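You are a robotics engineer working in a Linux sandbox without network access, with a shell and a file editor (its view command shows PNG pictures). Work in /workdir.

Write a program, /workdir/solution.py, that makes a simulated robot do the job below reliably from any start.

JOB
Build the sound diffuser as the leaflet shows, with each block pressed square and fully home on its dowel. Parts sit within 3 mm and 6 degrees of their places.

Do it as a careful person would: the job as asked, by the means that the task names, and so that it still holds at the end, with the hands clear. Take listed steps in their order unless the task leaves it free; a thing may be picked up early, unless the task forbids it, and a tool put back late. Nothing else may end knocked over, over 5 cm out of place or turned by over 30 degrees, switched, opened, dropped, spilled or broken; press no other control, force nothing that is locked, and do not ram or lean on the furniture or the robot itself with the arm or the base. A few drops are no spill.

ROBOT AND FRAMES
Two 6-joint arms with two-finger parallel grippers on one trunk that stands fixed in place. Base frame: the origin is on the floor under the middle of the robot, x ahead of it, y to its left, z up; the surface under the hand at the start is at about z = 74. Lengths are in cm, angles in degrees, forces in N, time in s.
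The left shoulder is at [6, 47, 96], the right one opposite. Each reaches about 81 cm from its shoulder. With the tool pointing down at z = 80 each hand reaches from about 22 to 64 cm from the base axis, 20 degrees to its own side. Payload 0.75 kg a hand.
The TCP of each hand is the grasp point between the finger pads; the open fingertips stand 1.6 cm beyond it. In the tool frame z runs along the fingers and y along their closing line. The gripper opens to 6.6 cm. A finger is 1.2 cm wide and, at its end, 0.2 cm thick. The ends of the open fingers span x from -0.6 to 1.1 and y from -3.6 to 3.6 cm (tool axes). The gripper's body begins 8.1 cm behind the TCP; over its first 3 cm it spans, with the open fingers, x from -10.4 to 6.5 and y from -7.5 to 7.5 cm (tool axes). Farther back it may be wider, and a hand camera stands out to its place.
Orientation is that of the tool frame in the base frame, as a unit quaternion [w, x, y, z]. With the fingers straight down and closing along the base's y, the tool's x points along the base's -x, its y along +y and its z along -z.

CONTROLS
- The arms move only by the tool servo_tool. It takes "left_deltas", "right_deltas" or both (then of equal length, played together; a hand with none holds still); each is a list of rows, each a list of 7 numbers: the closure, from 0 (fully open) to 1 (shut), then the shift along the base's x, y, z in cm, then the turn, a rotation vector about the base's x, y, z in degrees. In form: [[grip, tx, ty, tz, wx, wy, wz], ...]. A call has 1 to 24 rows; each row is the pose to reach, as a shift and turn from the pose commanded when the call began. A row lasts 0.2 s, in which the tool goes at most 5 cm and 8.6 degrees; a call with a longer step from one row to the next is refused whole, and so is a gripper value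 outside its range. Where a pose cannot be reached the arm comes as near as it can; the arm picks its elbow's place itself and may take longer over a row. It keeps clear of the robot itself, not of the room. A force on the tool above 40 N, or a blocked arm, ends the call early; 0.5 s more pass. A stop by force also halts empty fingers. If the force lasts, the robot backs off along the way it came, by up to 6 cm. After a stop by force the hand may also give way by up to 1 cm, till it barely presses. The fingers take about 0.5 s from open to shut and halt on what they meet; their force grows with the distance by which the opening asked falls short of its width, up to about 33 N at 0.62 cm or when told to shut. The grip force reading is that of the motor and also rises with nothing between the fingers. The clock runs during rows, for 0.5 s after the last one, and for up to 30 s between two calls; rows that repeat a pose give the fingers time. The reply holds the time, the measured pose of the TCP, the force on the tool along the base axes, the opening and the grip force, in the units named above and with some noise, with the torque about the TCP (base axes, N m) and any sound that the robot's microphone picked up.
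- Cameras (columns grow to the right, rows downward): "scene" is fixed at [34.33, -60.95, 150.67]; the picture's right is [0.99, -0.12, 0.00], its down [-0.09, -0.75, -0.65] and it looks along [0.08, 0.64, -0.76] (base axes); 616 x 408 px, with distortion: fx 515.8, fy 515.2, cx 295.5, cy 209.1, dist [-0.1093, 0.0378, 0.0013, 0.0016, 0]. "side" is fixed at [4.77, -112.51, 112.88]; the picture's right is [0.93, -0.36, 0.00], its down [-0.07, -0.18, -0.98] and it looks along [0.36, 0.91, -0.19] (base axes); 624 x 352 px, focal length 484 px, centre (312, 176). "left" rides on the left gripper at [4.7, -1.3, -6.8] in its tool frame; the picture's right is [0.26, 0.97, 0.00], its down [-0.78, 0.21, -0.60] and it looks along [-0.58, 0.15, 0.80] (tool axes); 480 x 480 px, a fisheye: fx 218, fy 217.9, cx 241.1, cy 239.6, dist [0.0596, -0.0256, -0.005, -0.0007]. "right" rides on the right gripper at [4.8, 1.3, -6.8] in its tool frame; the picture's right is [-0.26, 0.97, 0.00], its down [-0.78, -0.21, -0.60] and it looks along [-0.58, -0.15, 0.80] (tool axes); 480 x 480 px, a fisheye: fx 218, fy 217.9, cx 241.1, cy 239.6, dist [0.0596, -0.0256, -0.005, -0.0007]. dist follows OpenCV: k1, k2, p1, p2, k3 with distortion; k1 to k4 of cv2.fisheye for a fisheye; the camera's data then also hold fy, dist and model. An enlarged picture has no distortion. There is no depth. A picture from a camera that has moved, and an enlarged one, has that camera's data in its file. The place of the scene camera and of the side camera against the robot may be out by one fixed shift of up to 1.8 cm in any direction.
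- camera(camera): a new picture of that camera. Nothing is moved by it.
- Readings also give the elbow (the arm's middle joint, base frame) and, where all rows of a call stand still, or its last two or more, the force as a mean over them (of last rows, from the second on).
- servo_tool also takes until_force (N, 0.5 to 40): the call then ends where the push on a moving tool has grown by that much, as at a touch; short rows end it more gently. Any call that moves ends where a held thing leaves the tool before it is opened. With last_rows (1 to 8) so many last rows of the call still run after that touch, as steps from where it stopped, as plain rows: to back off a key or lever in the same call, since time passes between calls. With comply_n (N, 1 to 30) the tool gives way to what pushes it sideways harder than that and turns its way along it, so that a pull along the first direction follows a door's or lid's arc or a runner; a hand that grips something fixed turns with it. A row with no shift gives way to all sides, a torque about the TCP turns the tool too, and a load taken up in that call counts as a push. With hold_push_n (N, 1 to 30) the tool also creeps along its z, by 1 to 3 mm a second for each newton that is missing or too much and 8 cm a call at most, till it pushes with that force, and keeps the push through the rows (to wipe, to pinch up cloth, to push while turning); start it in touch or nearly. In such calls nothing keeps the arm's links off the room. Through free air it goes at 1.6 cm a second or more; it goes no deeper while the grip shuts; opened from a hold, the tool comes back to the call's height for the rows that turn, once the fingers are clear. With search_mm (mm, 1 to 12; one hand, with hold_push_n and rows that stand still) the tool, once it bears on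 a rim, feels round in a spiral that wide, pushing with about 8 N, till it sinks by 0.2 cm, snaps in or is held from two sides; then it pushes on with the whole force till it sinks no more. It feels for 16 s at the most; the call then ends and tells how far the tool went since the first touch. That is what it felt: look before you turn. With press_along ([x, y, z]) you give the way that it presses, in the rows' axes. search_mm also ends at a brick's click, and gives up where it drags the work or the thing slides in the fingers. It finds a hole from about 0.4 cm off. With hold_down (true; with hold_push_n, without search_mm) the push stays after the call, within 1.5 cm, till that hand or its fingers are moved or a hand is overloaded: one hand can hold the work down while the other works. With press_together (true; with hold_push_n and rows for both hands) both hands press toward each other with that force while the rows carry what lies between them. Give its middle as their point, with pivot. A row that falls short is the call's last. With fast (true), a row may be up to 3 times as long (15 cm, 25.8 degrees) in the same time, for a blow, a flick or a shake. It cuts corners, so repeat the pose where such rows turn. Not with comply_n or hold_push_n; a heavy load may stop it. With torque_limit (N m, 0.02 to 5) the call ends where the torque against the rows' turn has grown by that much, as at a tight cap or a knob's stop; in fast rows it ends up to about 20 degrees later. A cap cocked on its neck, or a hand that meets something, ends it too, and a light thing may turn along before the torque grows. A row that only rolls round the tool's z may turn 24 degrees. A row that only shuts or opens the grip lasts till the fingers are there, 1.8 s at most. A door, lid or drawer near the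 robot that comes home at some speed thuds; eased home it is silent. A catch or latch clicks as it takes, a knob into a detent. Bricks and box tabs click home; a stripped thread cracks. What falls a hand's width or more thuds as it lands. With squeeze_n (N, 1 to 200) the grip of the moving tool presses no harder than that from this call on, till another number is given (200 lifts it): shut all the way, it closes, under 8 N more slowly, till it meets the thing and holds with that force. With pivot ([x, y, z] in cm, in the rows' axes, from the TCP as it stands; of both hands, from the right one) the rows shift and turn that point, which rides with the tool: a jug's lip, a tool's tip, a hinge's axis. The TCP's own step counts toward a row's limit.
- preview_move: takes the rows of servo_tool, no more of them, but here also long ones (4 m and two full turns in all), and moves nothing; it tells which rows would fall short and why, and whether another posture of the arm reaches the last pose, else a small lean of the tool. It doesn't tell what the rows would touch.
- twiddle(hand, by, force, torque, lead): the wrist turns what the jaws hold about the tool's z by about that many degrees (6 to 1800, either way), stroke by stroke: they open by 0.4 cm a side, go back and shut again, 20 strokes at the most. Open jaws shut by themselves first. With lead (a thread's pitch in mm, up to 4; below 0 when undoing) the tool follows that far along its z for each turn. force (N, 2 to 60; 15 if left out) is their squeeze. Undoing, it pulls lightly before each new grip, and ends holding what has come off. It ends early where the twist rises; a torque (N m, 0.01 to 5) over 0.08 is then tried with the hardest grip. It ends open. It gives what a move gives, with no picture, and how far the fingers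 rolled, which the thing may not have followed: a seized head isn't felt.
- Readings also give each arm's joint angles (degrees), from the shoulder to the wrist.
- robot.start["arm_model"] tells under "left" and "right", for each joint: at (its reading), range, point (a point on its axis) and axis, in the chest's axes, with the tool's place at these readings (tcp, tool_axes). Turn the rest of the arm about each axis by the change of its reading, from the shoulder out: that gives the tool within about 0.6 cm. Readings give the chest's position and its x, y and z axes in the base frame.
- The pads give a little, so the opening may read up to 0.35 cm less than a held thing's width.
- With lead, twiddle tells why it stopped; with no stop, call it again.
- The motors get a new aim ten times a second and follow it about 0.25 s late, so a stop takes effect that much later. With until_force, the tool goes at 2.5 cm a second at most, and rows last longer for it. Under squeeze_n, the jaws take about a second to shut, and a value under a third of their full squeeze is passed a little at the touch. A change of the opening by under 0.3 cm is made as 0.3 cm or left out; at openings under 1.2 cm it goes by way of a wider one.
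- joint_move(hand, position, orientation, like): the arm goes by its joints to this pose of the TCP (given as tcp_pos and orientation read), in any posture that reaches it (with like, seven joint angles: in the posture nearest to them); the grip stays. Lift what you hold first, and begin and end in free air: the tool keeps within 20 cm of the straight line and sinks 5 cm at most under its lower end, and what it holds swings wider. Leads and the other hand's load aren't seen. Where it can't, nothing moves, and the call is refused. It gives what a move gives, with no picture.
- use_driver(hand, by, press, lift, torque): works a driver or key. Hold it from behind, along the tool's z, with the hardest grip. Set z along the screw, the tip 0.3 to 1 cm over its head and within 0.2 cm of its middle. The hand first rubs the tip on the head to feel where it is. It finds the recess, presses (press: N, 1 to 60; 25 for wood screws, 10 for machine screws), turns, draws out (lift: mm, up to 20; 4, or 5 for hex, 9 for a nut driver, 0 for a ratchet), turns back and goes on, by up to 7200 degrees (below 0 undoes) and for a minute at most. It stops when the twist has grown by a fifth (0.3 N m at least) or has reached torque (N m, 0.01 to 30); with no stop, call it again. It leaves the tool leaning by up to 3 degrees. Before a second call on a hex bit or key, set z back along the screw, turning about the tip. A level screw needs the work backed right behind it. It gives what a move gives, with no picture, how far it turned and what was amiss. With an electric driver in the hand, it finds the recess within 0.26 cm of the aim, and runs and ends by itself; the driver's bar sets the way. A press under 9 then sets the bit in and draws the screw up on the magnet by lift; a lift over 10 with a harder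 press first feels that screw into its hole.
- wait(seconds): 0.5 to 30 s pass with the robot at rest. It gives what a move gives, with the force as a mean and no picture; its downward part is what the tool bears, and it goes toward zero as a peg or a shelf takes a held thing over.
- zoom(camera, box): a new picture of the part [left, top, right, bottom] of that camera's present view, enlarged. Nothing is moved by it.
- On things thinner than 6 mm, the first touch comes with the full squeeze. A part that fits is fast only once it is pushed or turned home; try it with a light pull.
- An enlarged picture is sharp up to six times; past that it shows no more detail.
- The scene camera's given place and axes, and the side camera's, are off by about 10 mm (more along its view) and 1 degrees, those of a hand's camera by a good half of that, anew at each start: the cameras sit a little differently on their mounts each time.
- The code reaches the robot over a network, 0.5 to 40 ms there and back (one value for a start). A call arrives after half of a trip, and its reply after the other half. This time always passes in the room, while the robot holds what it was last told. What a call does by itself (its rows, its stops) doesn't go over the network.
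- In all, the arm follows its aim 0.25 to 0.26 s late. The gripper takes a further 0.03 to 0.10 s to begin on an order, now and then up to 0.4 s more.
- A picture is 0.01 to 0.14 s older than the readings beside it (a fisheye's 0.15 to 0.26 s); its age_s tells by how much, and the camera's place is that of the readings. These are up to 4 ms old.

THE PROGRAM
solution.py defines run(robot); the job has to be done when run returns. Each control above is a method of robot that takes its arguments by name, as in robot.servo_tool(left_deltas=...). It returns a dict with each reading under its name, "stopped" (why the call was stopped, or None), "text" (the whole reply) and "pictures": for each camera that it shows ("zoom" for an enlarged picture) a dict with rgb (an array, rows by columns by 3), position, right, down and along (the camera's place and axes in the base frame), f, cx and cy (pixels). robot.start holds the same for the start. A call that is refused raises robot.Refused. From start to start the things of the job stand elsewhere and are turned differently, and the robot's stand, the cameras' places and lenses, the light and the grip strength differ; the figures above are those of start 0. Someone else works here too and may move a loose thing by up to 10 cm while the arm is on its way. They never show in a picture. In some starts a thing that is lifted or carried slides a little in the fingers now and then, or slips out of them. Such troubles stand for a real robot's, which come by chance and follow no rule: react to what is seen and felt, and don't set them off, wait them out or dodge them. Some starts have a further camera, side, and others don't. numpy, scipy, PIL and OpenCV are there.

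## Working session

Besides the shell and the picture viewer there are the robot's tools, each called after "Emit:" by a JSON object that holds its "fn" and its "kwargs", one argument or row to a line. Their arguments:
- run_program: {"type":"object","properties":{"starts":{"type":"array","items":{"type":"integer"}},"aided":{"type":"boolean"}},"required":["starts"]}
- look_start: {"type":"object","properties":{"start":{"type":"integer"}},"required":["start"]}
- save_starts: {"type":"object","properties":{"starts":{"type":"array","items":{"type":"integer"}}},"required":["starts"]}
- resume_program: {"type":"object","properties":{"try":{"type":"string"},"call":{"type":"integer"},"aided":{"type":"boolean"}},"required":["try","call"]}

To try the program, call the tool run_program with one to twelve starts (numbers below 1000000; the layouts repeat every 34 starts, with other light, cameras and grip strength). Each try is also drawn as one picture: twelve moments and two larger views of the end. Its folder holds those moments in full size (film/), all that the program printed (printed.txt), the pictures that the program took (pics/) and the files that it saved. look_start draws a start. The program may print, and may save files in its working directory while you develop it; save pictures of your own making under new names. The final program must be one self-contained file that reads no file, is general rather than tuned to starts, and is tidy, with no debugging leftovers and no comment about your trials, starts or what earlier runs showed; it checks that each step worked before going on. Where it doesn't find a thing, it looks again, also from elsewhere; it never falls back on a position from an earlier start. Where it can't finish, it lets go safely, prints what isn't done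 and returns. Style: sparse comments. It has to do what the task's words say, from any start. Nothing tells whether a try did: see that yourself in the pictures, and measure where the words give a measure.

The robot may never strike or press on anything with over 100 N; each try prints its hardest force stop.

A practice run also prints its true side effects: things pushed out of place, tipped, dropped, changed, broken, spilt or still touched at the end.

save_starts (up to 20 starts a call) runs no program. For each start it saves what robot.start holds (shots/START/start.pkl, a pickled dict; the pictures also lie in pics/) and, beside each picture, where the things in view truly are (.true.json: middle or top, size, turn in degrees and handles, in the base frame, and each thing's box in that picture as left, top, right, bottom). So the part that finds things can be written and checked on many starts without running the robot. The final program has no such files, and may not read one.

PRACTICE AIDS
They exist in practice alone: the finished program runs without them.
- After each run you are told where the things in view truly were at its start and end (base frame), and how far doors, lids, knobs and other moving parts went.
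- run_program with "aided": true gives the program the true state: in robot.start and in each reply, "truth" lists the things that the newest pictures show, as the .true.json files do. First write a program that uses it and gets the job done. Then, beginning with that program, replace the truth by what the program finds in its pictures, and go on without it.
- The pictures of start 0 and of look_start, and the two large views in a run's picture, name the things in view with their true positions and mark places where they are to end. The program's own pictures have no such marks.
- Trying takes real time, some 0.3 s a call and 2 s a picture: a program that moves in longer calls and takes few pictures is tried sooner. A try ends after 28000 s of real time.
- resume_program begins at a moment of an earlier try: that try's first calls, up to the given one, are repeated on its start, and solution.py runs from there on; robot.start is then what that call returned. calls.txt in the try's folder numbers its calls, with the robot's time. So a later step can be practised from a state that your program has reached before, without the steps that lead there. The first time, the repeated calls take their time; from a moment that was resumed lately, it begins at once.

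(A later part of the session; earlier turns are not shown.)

```bash
cd /workdir/src; cat a_head.py c_arm.py
```

```text
"""Builds the sound diffuser of the leaflet: 14 blocks pressed onto the dowels of the board."""
import itertools

import cv2
import numpy as np
from scipy.linalg import block_diag
from scipy.spatial.transform import Rotation

TABLE = 74.0
SIDE = 4.0
LENGTH = {"cream": 3.0, "teal": 6.0, "orange": 9.0, "brown": 12.0}
STEPS = ("cream", "teal", "orange", "brown")
# The leaflet's view from above; the yellow plate lies below the last row.
PLAN = ((None, "brown", "orange", "cream"),
        ("orange", "cream", "teal", "brown"),
        ("teal", "brown", "cream", "orange"),
        ("cream", "orange", None, "teal"))
CELLS = [(r, c) for r in range(4) for c in range(4) if PLAN[r][c]]
COUNT = {kind: sum(row.count(kind) for row in PLAN) for kind in STEPS}
PITCH, OUTER, INNER = 4.15, 9.55, 8.35
FEET, FLOOR, RIM, DOWEL_TOP, DOWEL_RADIUS = 0.3, 2.0, 2.5, 3.5, 0.38
EX, EY, EZ = np.eye(3)


# ---------------------------------------------------------------- geometry

def rot(vector):
    return Rotation.from_rotvec(np.radians(vector)).as_matrix()


def rotvec(matrix):
    return np.degrees(Rotation.from_matrix(matrix).as_rotvec())


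def axis_rot(axis, angle):
    """Rotation matrices about a coordinate axis, for one angle or an array of them."""
    a = np.radians(angle)
    i, j = (axis + 1) % 3, (axis + 2) % 3
    out = np.zeros(np.shape(a) + (3, 3))
    out[..., axis, axis] = 1
    out[..., i, i] = out[..., j, j] = np.cos(a)
    out[..., j, i] = np.sin(a)
    out[..., i, j] = -np.sin(a)
    return out


def rx(angle):
    return axis_rot(0, angle)


def ry(angle):
    return axis_rot(1, angle)


def rz(angle):
    return axis_rot(2, angle)


def frame(rotation=np.eye(3), origin=(0, 0, 0)):
    rotation, origin = np.asarray(rotation), np.asarray(origin, float)
    out = np.zeros(np.broadcast_shapes(rotation.shape[:-2], origin.shape[:-1]) + (4, 4))
    out[..., :3, :3], out[..., :3, 3], out[..., 3, 3] = rotation, origin, 1
    return out


def inverse(pose):
    back = np.swapaxes(pose[..., :3, :3], -1, -2)
    return frame(back, -(back @ pose[..., :3, 3:])[..., 0])


def apply(pose, points):
    return np.asarray(points) @ pose[:3, :3].T + pose[:3, 3]


def nudged(pose, step):
    """The pose shifted by step[:3] and turned about its own origin by step[3:], in world axes."""
    step = np.asarray(step, float)
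    turns = rot(step[..., 3:].reshape(-1, 3)).reshape(step.shape[:-1] + (3, 3))
    return frame(turns @ pose[..., :3, :3], pose[..., :3, 3] + step[..., :3])


def shifted(pose, shift):
    return frame(pose[..., :3, :3], pose[..., :3, 3] + np.asarray(shift, float))


def between(start, end):
    return np.r_[end[:3, 3] - start[:3, 3], rotvec(end[:3, :3] @ start[:3, :3].T)]


def norm(v):
    return np.linalg.norm(v, axis=-1)


def unit(v):
    return v / np.maximum(norm(v), 1e-9)[..., None]


def heading(v):
    return np.degrees(np.arctan2(v[..., 1], v[..., 0]))


def wrap(angle, period=360.0):
    return (angle + period / 2) % period - period / 2


def cell_centre(cell):
    return np.array([(cell[1] - 1.5) * PITCH, (1.5 - cell[0]) * PITCH, 0.0])


def seat_pose(kind, cell):
    """In the board's frame."""
    return frame(origin=cell_centre(cell) + (FLOOR + LENGTH[kind] / 2) * EZ)


def spread(*errors):
    return np.diag(np.square(np.array(errors, float)))


def resting(shift, turn):
    return spread(shift, shift, 0.003, 0.01, 0.01, turn)


def lattice(half, counts):
    return np.array(list(itertools.product(*[np.linspace(-h, h, n) for h, n in zip(half, counts)])))


def ground(step, height=TABLE):
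    """A grid over the part of the table that the arms can reach."""
    x, y = np.meshgrid(np.arange(24, 80, step), np.arange(-66, 66, step), indexing="ij")
    return np.stack([x, y, np.full_like(x, height, float)], -1)


SPINS = frame(rz(90.0 * np.arange(4)))
MESH = 0.25
GRID = ground(MESH)


def on_grid(points):
    steps = [(points[..., k] - GRID[0, 0, k]) / MESH + 0.5 for k in (0, 1)]
    return tuple(np.clip(s, 0, size - 1).astype(int) for s, size in zip(steps, GRID.shape))


def grown(layer, radius):
    return cv2.dilate(layer, cv2.getStructuringElement(cv2.MORPH_ELLIPSE, (2 * round(radius / MESH) + 1,) * 2))


def shrunk(mask, radius):
    return 1 - grown(1 - mask, radius)


def footprint(corners, margin=0.0):
    mask = np.zeros(GRID.shape[:2], np.uint8)
    cv2.fillConvexPoly(mask, cv2.convexHull(np.int32(np.column_stack(on_grid(corners)[::-1]))), 1)
    return grown(mask, margin)


# ---------------------------------------------------------------- arms

UPPER, BEND, FOREARM, HAND = 30.594, 11.31, 30.0, 19.97
LOW = np.array([-110, -50, 23, -135, 12, -166.0])
HIGH = np.array([110, 69.5, 150, 135, 121, 166.0])
OPEN, PINCH, NARROW = 6.6, 5.0, 1.6  # openings: in full, for going round a block and for pressing on one
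PAD, TIP = 0.9, 1.7  # from the TCP to the middle of the pads and to their ends
# Sections of a finger in the tool frame: z, half width, and its inner and outer face beyond half the gap.
FINGER = np.array([[TIP, 0.6, 0.0, 0.2], [-3.4, 2.35, 0.35, 2.55], [-5.3, 3.3, 0.5, 3.0],
                   [-6.5, 3.0, 0.6, 3.0], [-8.1, 2.1, 0.7, 2.9]])
# Middles and half sizes in the tool frame: rail, camera, motor, bracket and wrist.
BODY = np.array([[[0, 0, -9.6], [2.3, 7.5, 1.5]], [[5.4, 0, -7.6], [1.1, 2.4, 1]], [[0, 0, -14], [2.6, 2, 3.5]],
                 [[-8.7, 0, -12.6], [3, 2.1, 2.2]], [[0, 0, -20], [4, 4, 4]]])
# How far each joint rests from its command after it has turned backward and forward.
LAG = np.array([[0.17, 2.65, 0.58, 0.15, 0.32, 0.17], [-0.17, 0.33, -0.18, -0.15, -0.12, -0.17]])
STIFFNESS = np.array([3.5, 3.5, 5.0, 1.5, 1.5, 1.5])  # N m per degree
FIRM = 35.0  # N, as read; the robot stops at 40


def tool_pose(joints, base):
    q = np.moveaxis(joints, -1, 0)
    waist = rz(q[0])
    forearm = waist @ ry(q[1] + q[2])
    tool = forearm @ rz(q[3]) @ ry(q[4]) @ rz(q[5])
    upper = waist @ ry(q[1] + BEND)
    return frame(tool, base + (UPPER * upper + FOREARM * forearm + HAND * tool)[..., 2])


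def joint_angles(pose, base):
    """The posture with the elbow up; out of reach, the elbow comes out straight."""
    reach = pose[..., :3, 3] - HAND * pose[..., :3, 2] - base
    bend = np.arccos(np.clip((norm(reach) ** 2 - UPPER ** 2 - FOREARM ** 2) / (2 * UPPER * FOREARM), -1, 1))
    lean = np.arctan2(norm(reach[..., :2]), reach[..., 2])
    shoulder = np.degrees(lean - np.arctan2(FOREARM * np.sin(bend), UPPER + FOREARM * np.cos(bend))) - BEND
    elbow = np.degrees(bend) + BEND
    w = np.swapaxes(rz(heading(reach)) @ ry(shoulder + elbow), -1, -2) @ pose[..., :3, :3]
    wrist = np.degrees([np.arctan2(w[..., 1, 2], w[..., 0, 2]), np.arccos(np.clip(w[..., 2, 2], -1, 1)),
                        np.arctan2(w[..., 2, 1], -w[..., 2, 0])])
    return np.stack([heading(reach), shoulder, elbow, *wrist], -1)


def pointing(bearing, tilt, roll=0.0):
    """Fingers down and leaning by tilt toward the bearing; at roll 0 the camera is on the near side."""
    return rz(bearing) @ ry(180 - np.asarray(tilt)) @ rz(roll)


def finger_sections(gap):
    return np.array([[[[x, side * (gap / 2 + y), z] for x in (-half, half) for y in (inner, outer)]
                      for z, half, inner, outer in FINGER] for side in (-1, 1)])


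class Halted(Exception):
    """A step did not go as planned."""


class Stopped(Halted):
    """The robot ended a move early."""


class Arm:
    """One arm: its readings, its calibration and its moves, which make up for the joints' friction."""
    size = 15
    PRIOR = spread(1.5, 0.5, 0.5, 3.5, 1.2, 3, 0.7, 0.7, 0.7, 0.6, 0.6, 0.6, 0.45, 0.45, 0.35)
    DRIFT = PRIOR * 0.004 ** 2

    def __init__(self, robot, side):
        self.robot, self.side = robot, side
        self.sign = 1 if side == "right" else -1
        self.base = np.array([6.0, -47.0 * self.sign, 96.0])
        self.error = np.zeros(self.size)  # joint offsets, base shift, camera mount
        self.slack = np.eye(4)  # what the newest picture showed beyond the calibration
        self.lag = LAG.copy()
        self.opening, self.load, self.grey, self.oriented = OPEN, None, None, False
        self.read(robot.start)
        self.command, self.adrift = self.joints - self.lag[1], True
        self.mount = inverse(tool_pose(self.joints, self.base)) @ View(robot.start["pictures"][side]).pose

    def read(self, reply):
        w, x, y, z = reply[self.side + "_orientation"]
        pose = frame(Rotation.from_quat([x, y, z, w]).as_matrix(), reply[self.side + "_tcp_pos"])
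        self.joints = joint_angles(pose, self.base)
        self.gap = reply[self.side + "_finger_gap"]
        self.force = np.array(reply.get(self.side + "_mean force", reply[self.side + "_wrist_force"]))

    def nudge(self, step):
        self.error = self.error + step

    def forward(self, joints):
        return self.slack @ tool_pose(joints + self.error[:6], self.base + self.error[6:9])

    def solve(self, pose):
        return joint_angles(inverse(self.slack) @ pose, self.base + self.error[6:9]) - self.error[:6]

    def reaches(self, pose, spare=0.0):
        joints = self.solve(pose)
        return ((joints > LOW + spare) & (joints < HIGH - spare)).all(-1)

    @property
    def pose(self):
        return self.forward(self.joints)

    def lens_pose(self):
        return nudged(self.mount, self.error[9:])

    def lens_slopes(self):
        """How the camera's pose depends on the calibration."""
        here, columns = self.pose @ self.lens_pose(), []
        for step in 1e-3 * np.eye(self.size):
            self.nudge(step)
            columns.append(between(here, self.pose @ self.lens_pose()) / 1e-3)
            self.nudge(-step)
        return np.transpose(columns)

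    def picture(self, box=None):
        if box is None:
            return View(self.robot.camera(camera=self.side)["pictures"][self.side])
        return View(self.robot.zoom(camera=self.side, box=[int(v) for v in box])["pictures"]["zoom"])

    def send(self, commands, **options):
        """Plays joint commands as rows, with more between them where a step is too long."""
        commands, k = [self.command, *commands], 1
        while k < len(commands):
            step = between(*tool_pose(np.array(commands[k - 1:k + 1]), self.base))
            if norm(step[:3]) > 4.8 or norm(step[3:]) > 8.3:
                commands.insert(k, (commands[k - 1] + commands[k]) / 2)
            else:
                k += 1
        for first in range(0, len(commands) - 1, 24):
            part = np.array(commands[first:first + 25])
            start, *poses = tool_pose(part, self.base)
            rows = [[float(1 - self.opening / OPEN), *map(float, between(start, pose))] for pose in poses]
            reply = self.robot.servo_tool(**{self.side + "_deltas": rows}, **options)
            self.read(reply)
            self.command = part[-1]
            if reply["stopped"] or "out of reach" in reply["text"]:
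                self.command, self.adrift = self.joints, True
                raise (Stopped if reply["stopped"] else Halted)(reply["stopped"] or "a pose is out of reach")
            if self.load and not self.holds():
                raise Halted("the block has left the fingers")

    def holds(self):
        return SIDE - 0.5 < self.gap < SIDE + 0.5

    def anchor(self):
        """Makes the commanded pose known again; for free air."""
        if self.adrift:
            self.command = self.joints - self.lag[0]
            pose = tool_pose(self.command, self.base)
            x, y, z, w = map(float, Rotation.from_matrix(pose[:3, :3]).as_quat())
            self.read(self.robot.joint_move(hand=self.side, position=pose[:3, 3].tolist(), orientation=[w, x, y, z]))
            self.adrift = False

    def follow(self, path, pace=1.0, learn=True):
        """Goes smoothly along a path of postures."""
        path = np.vstack([self.joints, path])
        poses = tool_pose(path, self.base)
        turns = Rotation.from_matrix(poses[1:, :3, :3] @ poses[:-1, :3, :3].transpose(0, 2, 1)).magnitude()
        effort = np.maximum(norm(np.diff(poses[:, :3, 3], axis=0)) / 3.6, np.degrees(turns) / 6.5) / pace
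        effort = np.r_[0, np.cumsum(effort + 1e-6)]
        parts = int(effort[-1] / 17) + 1
        count = int(1.15 * effort[-1] / parts) + 3
        ramp = min(2.5, count / 2)
        speed = np.minimum(np.minimum(np.arange(count) + 0.8, count - np.arange(count) - 0.6) / ramp, 1)
        for part in range(parts):
            marks = (part + np.cumsum(speed) / speed.sum()) * effort[-1] / parts
            self.pursue(np.transpose([np.interp(marks, effort, q) for q in path.T]), learn)

    def pursue(self, postures, learn):
        at, command, run, commands = self.joints, self.command, np.zeros(6), []
        for posture in postures:
            step = np.where(np.abs(posture - at) > 0.025, posture - at, 0)
            run = np.where(step * run < 0, step, run + step)
            command = np.where(step == 0, command, posture - np.where(step > 0, self.lag[1], self.lag[0]))
            commands.append(command)
            at = at + step
        self.send(commands + [command])
        lag = self.joints - command
        self.adrift |= bool(learn and np.maximum(lag - LAG[0], LAG[1] - lag).max() > 0.9)
        if learn and not self.adrift:
            for way, moved in enumerate((run < -0.25, run > 0.25)):
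                seen = np.clip(lag, LAG[way] - 0.6, LAG[way] + 0.6)
                self.lag[way] += 0.25 * moved * (seen - self.lag[way])

    def line(self, pose, pace=0.5, learn=True):
        steps = np.linspace(0, 1, 13)[1:, None] * between(self.pose, pose)
        self.follow(self.solve(nudged(self.pose, steps)), pace, learn)

    def settle(self, pose, point=(0, 0, 0), tolerance=0.1, tries=2):
        """Corrects what is left of the error at a point of the tool frame."""
        for _ in range(tries):
            miss = (apply(pose, point) - apply(self.pose, point)) * [1, 1, 0.5]
            if norm(miss) < tolerance and norm(between(self.pose, pose)[3:]) < 0.4 + 3 * tolerance:
                break
            self.line(pose)

    def press(self, pose, point, force, sway=0.0, rows=4, **options):
        """Pushes a point of the tool frame down from the pose with about that force, circling with a force of sway."""
        posture = self.solve(pose)
        slopes = (self.forward(posture + 0.01 * np.eye(6)) - pose)[:, :3] @ [*point, 1] / 0.01
        give = slopes.T * np.degrees(0.01) / STIFFNESS
        share = np.clip(0.5 + (posture - force * give[2] - self.joints) / 0.2, 0, 1)
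        command = posture - force * give[2] - (self.lag[0] + share * (self.lag[1] - self.lag[0]))
        circle = sway * rz(np.arange(0, 720 * (sway > 0), 51.0))[..., 0] @ give
        self.send([*np.linspace(self.command, command, rows + 1)[1:], *(command + circle), command], **options)

    def bear_down(self, pose):
        """Presses ever harder with the fingertips; True if that came to a firm push."""
        try:
            self.press(pose, TIP * EZ, FIRM + 2, rows=22, until_force=float(np.clip(FIRM - self.force[2], 25, 39)))
        except Stopped:
            return True
        return self.force[2] > FIRM - 7

    def grip(self, opening):
        if opening != self.opening:
            self.opening = opening
            self.send([self.command])
```

```bash
cd /workdir/src; cat d_map.py; cat x_log.py
```

```text
# ---------------------------------------------------------------- the map

JITTER = spread(0.06, 0.06, 0.06, 0.15, 0.15, 0.15)
SLIPS = (spread(0.3, 0.1, 0.3, 1.5, 3, 1.5), spread(1.2, 0.15, 1.2, 3, 16, 3), spread(2.5, 0.2, 2.5, 3, 45, 3))
SURE = 3.0  # log odds at which a hole's place counts as known


class Map:
    """The board, the blocks and the arms' calibrations, refined together with every picture."""

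    def __init__(self, arms):
        self.arms, self.members = arms, list(arms)
        self.covariance = block_diag(*[a.PRIOR for a in arms])
        self.board, self.blocks, self.lost = None, [], []
        self.dice = np.random.default_rng(1)
        self.usable, self.grey, self.edge, self.area = None, None, None, np.ones(GRID.shape[:2], np.uint8)
        self.bounds = (-66.0, 66.0, 66.0)  # right, left and far

    def things(self):
        return [self.board] * (self.board is not None) + [b for b in self.blocks if b.carrier not in self.arms]

    def terrain(self):
        return Terrain(self.things(), self.bounds)

    def loose(self):
        return [b for b in self.blocks if b.carrier is None]

    def seated(self):
        return [b for b in self.blocks if b.cell]

    def strays(self):
        """The loose blocks that lie on the board."""
        local = inverse(self.board.pose)
        return [b for b in self.loose() if (np.abs(apply(local, b.points())[:, :2]).max(1) < OUTER - 0.5).any()]

    def pending(self, kind=None):
        taken = [b.cell for b in self.seated()]
        return [(r, c) for r, c in CELLS if (r, c) not in taken and kind in (None, PLAN[r][c])]

    def complete(self):
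        return self.board is not None and self.board.trust > 0.9 and all(len(self.known(k)) >= COUNT[k] for k in STEPS)

    def cell_under(self, block):
        """The cell of its colour whose dowel a block has been put on, if any."""
        pose = inverse(self.board.pose) @ block.pose
        for cell in self.pending(block.kind):
            offset = pose[:3, 3] - seat_pose(block.kind, cell)[:3, 3]
            if norm(offset[:2]) < 0.6 and offset[2] < 0.9 and abs(pose[2, 2]) > 0.99:
                return cell
        return None

    def known(self, kind):
        return [b for b in self.blocks if b.kind == kind and b.trust > 0.9]

    def span(self, member):
        first = sum(m.size for m in self.members[:self.members.index(member)])
        return slice(first, first + member.size)

    def forget(self, member):
        if member in self.members:
            span = self.span(member)
            self.covariance = np.delete(np.delete(self.covariance, span, 0), span, 1)
            self.members.remove(member)

    def loosen(self, member, covariance):
        self.forget(member)
        self.members.append(member)
        self.covariance = block_diag(self.covariance, covariance)

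    def drop(self, block):
        self.forget(block)
        self.blocks.remove(block)
        self.lost += [block.pose[:3, 3]] * block.proven

    def calibrated(self, arm):
        return self.covariance[self.span(arm), self.span(arm)].diagonal()[9:11].max() < 0.22 ** 2

    def look(self, arm):
        """Takes a picture with the hand's camera and brings the map up to date with it."""
        view = arm.picture()
        arm.slack = np.eye(4)
        view.pose, view.support = arm.lens_pose(), {}
        pieces = [np.vstack(piece) for finger in finger_sections(arm.gap) for piece in zip(finger, finger[1:])]
        for piece in pieces + [BODY[0, 0] + CORNERS * BODY[0, 1] * [1, 0.2, 1] + [0, y, 0.7] for y in range(-6, 7, 3)]:
            view.cover(view.clear, piece, 0, 5 if self.calibrated(arm) else 20)
        view.pose = arm.pose @ arm.lens_pose()
        if arm.grey is None:
            arm.grey = table_hue(view)
        view.classify(arm.grey)
        if arm.load:
            self.see_load(arm, view)
        if arm.oriented or self.orient(arm, view):
            self.track(arm, view)
            arm.slack = view.pose @ inverse(arm.pose @ arm.lens_pose())
            self.judge(arm, view)
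        return view

    def orient(self, arm, view):
        """Takes the first bearings of a hand's camera from the board."""
        pose = find_board(view, self.board and self.board.pose, self.seated())
        if pose is None:
            return False
        if self.board is None:
            self.board = Board(frame(rz(heading(pose[:3, 0])), [*pose[:2, 3], TABLE]))
            self.loosen(self.board, resting(10, 30))
        quarters = round(heading((inverse(pose) @ self.board.pose)[:3, 0]) / 90)
        view.pose = self.board.pose @ inverse(pose @ frame(rz(90.0 * quarters))) @ view.pose
        arm.oriented = True
        return True

    def see_load(self, arm, view):
        """Measures how the block sits in the fingers, then masks it."""
        load, others = arm.load, self.things()
        axes, best, load.seen = block_diag(*[arm.pose[:3, :3]] * 2), load.pose, 0.25
        for errors in SLIPS:
            twin, wide = Block(load.kind, load.pose), errors[0, 0] > 1
            if wide:
                twin.nudge(best_step(view, [twin], others, twin, axes @ errors @ axes.T))
            seen = fit(view, twin, others, axes @ errors @ axes.T, 10)
            if seen > load.seen + 0.15:
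                best, load.seen = twin.pose, seen
            if load.seen > 0.8:
                break
        load.pose = best
        face = EndFace(view, load, [b for t in others for b in t.boxes()])
        if face.shown and load.seen > 0.7:
            load.weigh_hole(face.evidence(view))
        view.cover(view.clear, load.corners(), 0, 4)

    def track(self, arm, view):
        for member in self.members:
            self.covariance[self.span(member), self.span(member)] += member.DRIFT
        expected, slopes = arm.pose @ arm.lens_pose(), arm.lens_slopes()
        own = slopes @ self.covariance[self.span(arm), self.span(arm)] @ slopes.T + JITTER
        things, schedule = self.things(), (7, 3)
        if own.diagonal()[3:].max() > 0.6 ** 2:
            schedule = (12, 7, 3)
            if np.allclose(view.pose, expected):
                view.nudge(best_step(view, things, (), view, own))
        traces, _ = adjust([view], things, [view], own, schedule, moved=between(expected, view.pose))
        support = self.support(traces[0], things, 2.0)
        self.review_board(view, *support[self.board])
        self.review_blocks(view, support)
        things, shared = self.things(), slopes @ self.covariance[self.span(arm)]
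        joint = np.block([[own, shared], [shared.T, self.covariance]])
        moved = np.r_[between(expected, view.pose), np.zeros(len(self.covariance))]
        traces, joint = adjust([view], things, [view] + self.members, joint, (5, 2), moved=moved)
        self.covariance = (joint[6:, 6:] + joint[6:, 6:].T) / 2
        view.support = self.support(traces[0], things, 1.5)

    def support(self, trace, things, width):
        """For each thing: its outline's points in view and the share borne out; the board's include its blocks'."""
        count, seen = trace.support(things, width)
        whole = count * [t is self.board or t.carrier is self.board for t in things]
        return {**dict(zip(things, zip(count, seen))), self.board: (whole.sum(), whole @ seen / max(whole.sum(), 1))}

    def review_board(self, view, count, seen):
        """Looks for the board if it is not where the map has it."""
        if count > 60 and seen < 0.5 or self.board.trust < 0:
            pose = find_board(view, self.board.pose, self.seated())
            if pose is not None and pose[2, 2] > 0.998 and abs(pose[2, 3] - TABLE) < 1:
                self.board.pose = frame(rz(heading(pose[:3, 0])), [*pose[:2, 3], TABLE])
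                self.board.plate_odds[:], self.board.trust = 0, 0.0
                self.loosen(self.board, resting(2, 5))

    def review_blocks(self, view, support):
        """Looks for blocks that the map lacks or has somewhere else."""
        doubtful = [b for b in self.loose() if support[b][0] > 12 and support[b][1] < 0.8]
        for kind in STEPS:
            known = [t for t in self.things() if t not in doubtful]
            lacking = len([b for b in self.known(kind) if b not in doubtful]) < COUNT[kind]
            found = [(*f, resting(10, 30)) for f in find_blocks(view, kind, known, self.area) if lacking or f[1] > 0.8]
            if self.usable is not None and len(self.known(kind)) < COUNT[kind] and not any(f[1] > 0.85 for f in found):
                seats = [self.board.pose @ seat_pose(kind, cell) for cell in self.pending(kind)]
                strays = find_stray(view, kind, known, self.area, seats, self.dice)
                found += [(*f, spread(2, 2, 2, 15, 15, 15)) for f in strays if self.terrain().room_below(f[0], 1) < 0.7]
            for block, seen, errors in found:
                rivals = [b for b in self.loose() if overlap(block, b) or overlap(b, block)]
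                if any(seen < support[b][1] + 0.1 for b in rivals):
                    continue
                for rival in rivals:
                    alike = rival.pose[:3, 2] @ block.pose[:3, 2]
                    if rival.kind == kind and abs(alike) > 0.9:
                        block.weigh_hole(np.sign(alike) * min(rival.hole_odds, 2))
                        block.trust = min(rival.trust, 1)
                    self.drop(rival)
                self.blocks.append(block)
                self.loosen(block, errors)
                support[block] = (0, seen)

    def judge(self, arm, view):
        """Weighs what the picture says about each thing, the places of the holes and the bare table."""
        board, boxes = self.board, [b for t in self.things() for b in t.boxes()]
        for thing in [board] + self.loose():
            count, seen = view.support[thing]
            vote = np.interp(seen, [0.3, 0.55, 0.8], [-1.5, 0, 0.8])
            vote *= np.clip((count - 8) / (250 if thing is board and vote < 0 else 20), 0, 1)
            thing.trust = np.clip(thing.trust + vote, -1, 2.5)
            thing.proven |= bool(thing.trust > 0.9)
        if view.support[board][1] > 0.6 and not self.seated():
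            board.plate_odds += plate_evidence(view, board.pose, boxes)
            quarters = board.plate_odds.argmax()
            board.pose, board.plate_odds = board.pose @ frame(rz(90.0 * quarters)), np.roll(board.plate_odds, -quarters)
        for block in self.loose():
            if block.trust > 2:
                (_, right, _), (far, left, _) = block.corners().min(0), block.corners().max(0)
                self.bounds = (min(self.bounds[0], right), max(self.bounds[1], left), max(self.bounds[2], far + 1.5))
            if block.trust < 0:
                self.drop(block)
            elif view.support[block][1] > 0.65:
                self.see_hole(arm, view, block, boxes)

    def see_hole(self, arm, view, block, boxes):
        face = EndFace(view, block, boxes)
        if face.shown:
            if face.span * view.focal[0] < 6 and block.hole_odds < SURE:
                middle = np.clip(view.project(face.points.mean((0, 1))), 35, np.array(view.clear.shape[::-1]) - 36)
                pose, view = view.pose, arm.picture([*middle - 35, *middle + 35])
                view.pose = pose
            block.weigh_hole(face.evidence(view))

    def stake_out(self, views):
        """Settles what may be used of the table: the wide bare stretch that the job's things lie on."""
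        things = [t for t in self.things() if t.trust > 0.9]
        own = np.max([footprint(t.corners(), 0.75) for t in things], axis=0)
        far = max([60.0] + [t.corners()[:, 0].max() + 1.5 for t in things])
        bare, grey, gaudy = np.uint8(sum(table_votes(view, things) for view in views) > 0)
        rows = (grey | own).sum(1)
        bare = shrunk(grown(bare | own, 1.0), 1.0) & (own | 1 - gaudy)
        _, spots = cv2.connectedComponents(1 - bare)
        bare[np.bincount(spots.ravel())[spots] * MESH ** 2 < 12] = 1
        self.edge = GRID[np.argmax(rows > 0.5 * rows.max()), 0, 0]
        bare[(GRID[..., 0] < self.edge + 0.4) | (GRID[..., 0] > far)] = 0
        _, parts = cv2.connectedComponents(shrunk(np.pad(bare, 1), 6.0)[1:-1, 1:-1] | footprint(self.board.corners()))
        self.usable = grown(np.uint8(parts == parts[on_grid(self.board.pose[:3, 3])]), 6.0) & bare | own
        self.grey, self.area = grown(grey, 0.5) | own, grown(self.usable, 6.0)
        across = GRID[0, self.usable.any(0), 1]
        self.bounds = (across.min(), across.max(), far)
        self.lost.clear()


def table_votes(view, things):
    """For each point of the grid that the picture shows: 1 or -1 for bare, for grey, and for near something gaudy."""
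    pixels, covered = view.project(GRID), np.zeros_like(view.clear)
    for thing in things:
        view.cover(covered, thing.corners(), 1, 4)
    near = view.is_clear(pixels) & (norm(GRID - view.pose[:3, 3]) < 45) & (view.pick(covered, pixels) == 0)
    grey = view.pick(view.shares[NEUTRAL], pixels) > 0.5
    if (near & grey).sum() < 1000:
        return np.zeros((3,) + near.shape)
    light, hue = view.pick(view.rgb[..., 1], pixels), view.pick(view.chroma(), pixels)
    wood = np.array(SHADES[-1][1][:2])
    lit, hue = light > 0.35 * np.median(light[near & grey]), hue - np.median(hue[near & grey], axis=0)
    odd = norm(hue - np.clip(hue @ wood / (wood @ wood), 0, 1.3)[..., None] * wood)
    gaudy = grown(np.uint8(near & lit & (odd > 0.2)), 1.0) > 0
    return near * (2.0 * np.array([lit & (odd < 0.12), lit & grey, gaudy]) - 1)


def table_hue(view):
    """The hue of the grey table, from the lighter half of what lies before the robot."""
    points = ground(1.0).reshape(-1, 3)
    pixels = view.project(points[(np.abs(points[:, :2] - [47, 0]) < [15, 18]).all(1)])
    pixels = pixels[view.is_clear(pixels)]
    light = view.pick(view.rgb, pixels)[:, 1]
    return np.median(view.pick(view.chroma(), pixels)[light >= np.median(light)], axis=0)


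# ---- development logging
import pickle, time, traceback, io, zlib, base64
np.set_printoptions(precision=2, suppress=True, linewidth=250)
OUT = open('out.txt', 'w'); S = dict(t=0, n=0, calls=0, truth=None, looks=[], step=0)
def P(*a): print('%4.0f' % S['t'], *a, file=OUT, flush=True)
class Spy:
    def __init__(s, r): s.r = r; s.start = r.start; s.Refused = r.Refused
    def __getattr__(s, n):
        def f(**k):
            o = getattr(s.r, n)(**k); S['calls'] += 1; S['text'] = str(o.get('stopped')); S['t'] = o.get('clock', S['t'])
            if n == 'camera': S['truth'] = o.get('truth')
            for l in o.get('text', '').split('\n'):
                if 'sound' in l or 'thud' in l or 'click' in l: P('   SOUND', l[:150])
                if 'out of reach' in l: P('   REACH', l[:250])
            return o
        return f
class Pk(pickle.Pickler):
    def persistent_id(s, o):
        if isinstance(o, Spy): return 'robot'
        if o is S['J'].troubles: return 'troubles'
        if isinstance(o, type) and globals().get(o.__name__) is o: return o.__name__
class Up(pickle.Unpickler):
    def persistent_load(s, n): return S[n] if n in ('robot', 'troubles') else globals()[n]
def name(b): return '%s(%.1f,%.1f,%.1f)' % (b.kind, *b.pose[:3, 3])
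def wrap_(cls, n, before=None, after=None):
    f = getattr(cls, n)
    def g(*a, **k):
        if before: before(*a)
        r = f(*a, **k)
        if after: after(r, *a)
        return r
    setattr(cls, n, g)
tilt_ = lambda t: '%.0f' % np.degrees(np.arccos(np.clip(-t[2, 2], -1, 1)))
def after_look(v, W, a):
    S['n'] += 1; txt = ''
    if a.load:
        txt = ' load %.2f %s' % (a.load.seen, between(S.get('grasp', a.load.local), a.load.local)[[0, 2, 4]]); S['grasp'] = a.load.local
        if 'home' in S: txt += ' err %s' % between(S['home'], inverse(W.board.pose) @ a.load.pose)
    else: S.pop('grasp', 0)
    n, sup = np.array(list(v.support.values()) or [[0, 0]]).T
    low = [name(t) + '%.1f' % s[1] for t, s in v.support.items() if s[0] > 20 and s[1] < .6]
    sl = between(inverse(a.slack) @ a.pose, a.pose)
    new = ['+' + name(b) for b in W.blocks if b not in S.get('had', ())] if W.usable is not None else []; S['had'] = list(W.blocks)
    P('   v%03d c%d %s n%d sup %.2f/%d slack %.2f/%.2f' % (S['n'], S['calls'], a.side[0], len(W.blocks), n @ sup / max(1, n.sum()), n.sum(), norm(sl[:3]), norm(sl[3:])) + txt, *low, *new)
    S['looks'].append(dict(n=S['n'], call=S['calls'], side=a.side, joints=a.joints, gap=a.gap, error=a.error, pose=v.pose, grey=a.grey, truth=S['truth'], board=W.board and W.board.pose, blocks=[(b.kind, b.pose, b.cell, b.trust, b.hole_odds, b is a.load) for b in W.blocks]))
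wrap_(Map, 'look', None, after_look)
wrap_(Map, 'drop', lambda W, b: b.proven and P('   drop', name(b)))
def before_fetch(J, plan, b):
    c, a, g, o = plan.pickup(b); P('FETCH', '' if plan.cells else 'aside', a.side, name(b), 'cost %.1f tilt %s open %.1f hole %.1f' % (c, tilt_(b.pose @ g), o, b.hole_odds), 'q', a.solve(b.pose @ g).round())
wrap_(Job, 'fetch', before_fetch)
wrap_(Job, 'place', lambda J, a, p, g: P('PLACE', 'up' if p[2, 2] > .9 else 'lying', p[:2, 3], g, 'tilt', tilt_(p @ inverse(a.load.local))))
def before_seat(J, a, h, c): S['home'] = h; P('SEAT', c, a.load.kind, a.side, 'tilt', tilt_(h @ inverse(a.load.local)), 'q', a.solve(J.world.board.pose @ h @ inverse(a.load.local)).round())
wrap_(Job, 'seat', before_seat, lambda r, *a: S.pop('home', 0))
err_ = lambda J, b, c: between(seat_pose(b.kind, c), squared_up(inverse(J.world.board.pose) @ b.pose))
def before_secure(J, b): S['cell'] = J.world.cell_under(b); P('SECURE', name(b), err_(J, b, S['cell']))
wrap_(Job, 'secure', before_secure, lambda r, J, b: P('   fixed' if b.cell else '   NOT FIXED', S.get('err')))
sq0 = squared_up
def squared_up(p):
    r = sq0(p); S['err'] = np.r_[wrap(r[:2, 3] - PITCH / 2, PITCH), wrap(r[2, 3] - FLOOR, 1.5), rotvec(r[:3, :3])]; return r
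wrap_(Job, 'slide', lambda J, a, t, w, s: P('SLIDE', a.side, s, w, 'tilt', tilt_(t), 'from', J.world.board.pose[:2, 3], heading(J.world.board.pose[:3, 0])))
wrap_(Job, 'search', lambda J, *a: P('SEARCH', J.searches, [len(J.world.known(k)) for k in STEPS], 'board %.1f' % J.world.board.trust))
wrap_(Job, 'unblock', lambda J, *a: P('UNBLOCK', a[0], a[-1]))
wrap_(Job, 'nudge', lambda J, b, c: P('NUDGE', name(b)))
wrap_(Job, 'inspect', lambda J: P('INSPECT'))
def before_recover(J):
    import sys; t = sys.exc_info()[1]
    P('TROUBLE', str(t)[:110], 'gap', J.active.gap, J.active.force); S.pop('home', 0)
    if isinstance(t, ValueError): P(traceback.format_exc())
wrap_(Job, 'recover', before_recover)
wrap_(Map, 'stake_out', None, lambda r, W, v: P('SURVEYED', np.array(W.bounds), ' '.join('%s%.1f/%.1f' % (b.kind[:2], b.trust, b.hole_odds) for b in W.blocks)))
def at_(a):
    return ['at', between(S['home'], inverse(S['J'].world.board.pose) @ a.load.pose)[:3]] if 'home' in S and a.load else []
wrap_(Arm, 'bear_down', lambda a, p: S.update(F0=a.force[2]), lambda r, a, p: P('      bear', r, S['F0'], a.force, S['text'][:90], 'miss', between(p, a.pose)[:3]))
def after_line(r, a, pose, pace=.5, learn=True):
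    if not learn or pace <= .3: P('      line miss', between(pose, a.pose)[:3], *at_(a))
wrap_(Arm, 'line', None, after_line)
wrap_(Arm, 'press', None, lambda r, a, p, pt, f, sw=0: P('      press %.0f' % f, 'sway' * (sw > 0), 'F', a.force, 'miss', between(p, a.pose)[:3], *at_(a)))
wrap_(Arm, 'grip', None, lambda r, a, o: o or a.load or P('      gap', a.gap))
def before_advance(J):
    S['step'] += 1
    if J.world.usable is not None:
        f = io.BytesIO(); Pk(f).dump(J); open('s%04d.bin' % S['calls'], 'wb').write(zlib.compress(f.getvalue()))
    if S['t'] > S.get('until', 3500): raise SystemError('time')
wrap_(Job, 'advance', before_advance)
wrap_(Job, 'build', lambda J: S.update(J=J))
run0 = run
def run(robot):
    try:
        S['robot'] = Spy(robot); S['troubles'] = (Halted, robot.Refused, ValueError)
        if 'STATE' in globals():
            J = Up(io.BytesIO(zlib.decompress(base64.b64decode(STATE)))).load(); globals()['Job'].__new__ = lambda *a: J; Job.__init__ = lambda *a: None
            S['until'] = robot.start['clock'] + SPAN; S['calls'] = CALL
        run0(S['robot'])
    except SystemError: pass
    except Exception: P(traceback.format_exc()); raise
    finally:
        P('END cpu %.0f steps %d' % (time.process_time(), S['step']), 'pending', S['J'].world.pending()); pickle.dump(S['looks'], open('looks.pkl', 'wb'))
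```

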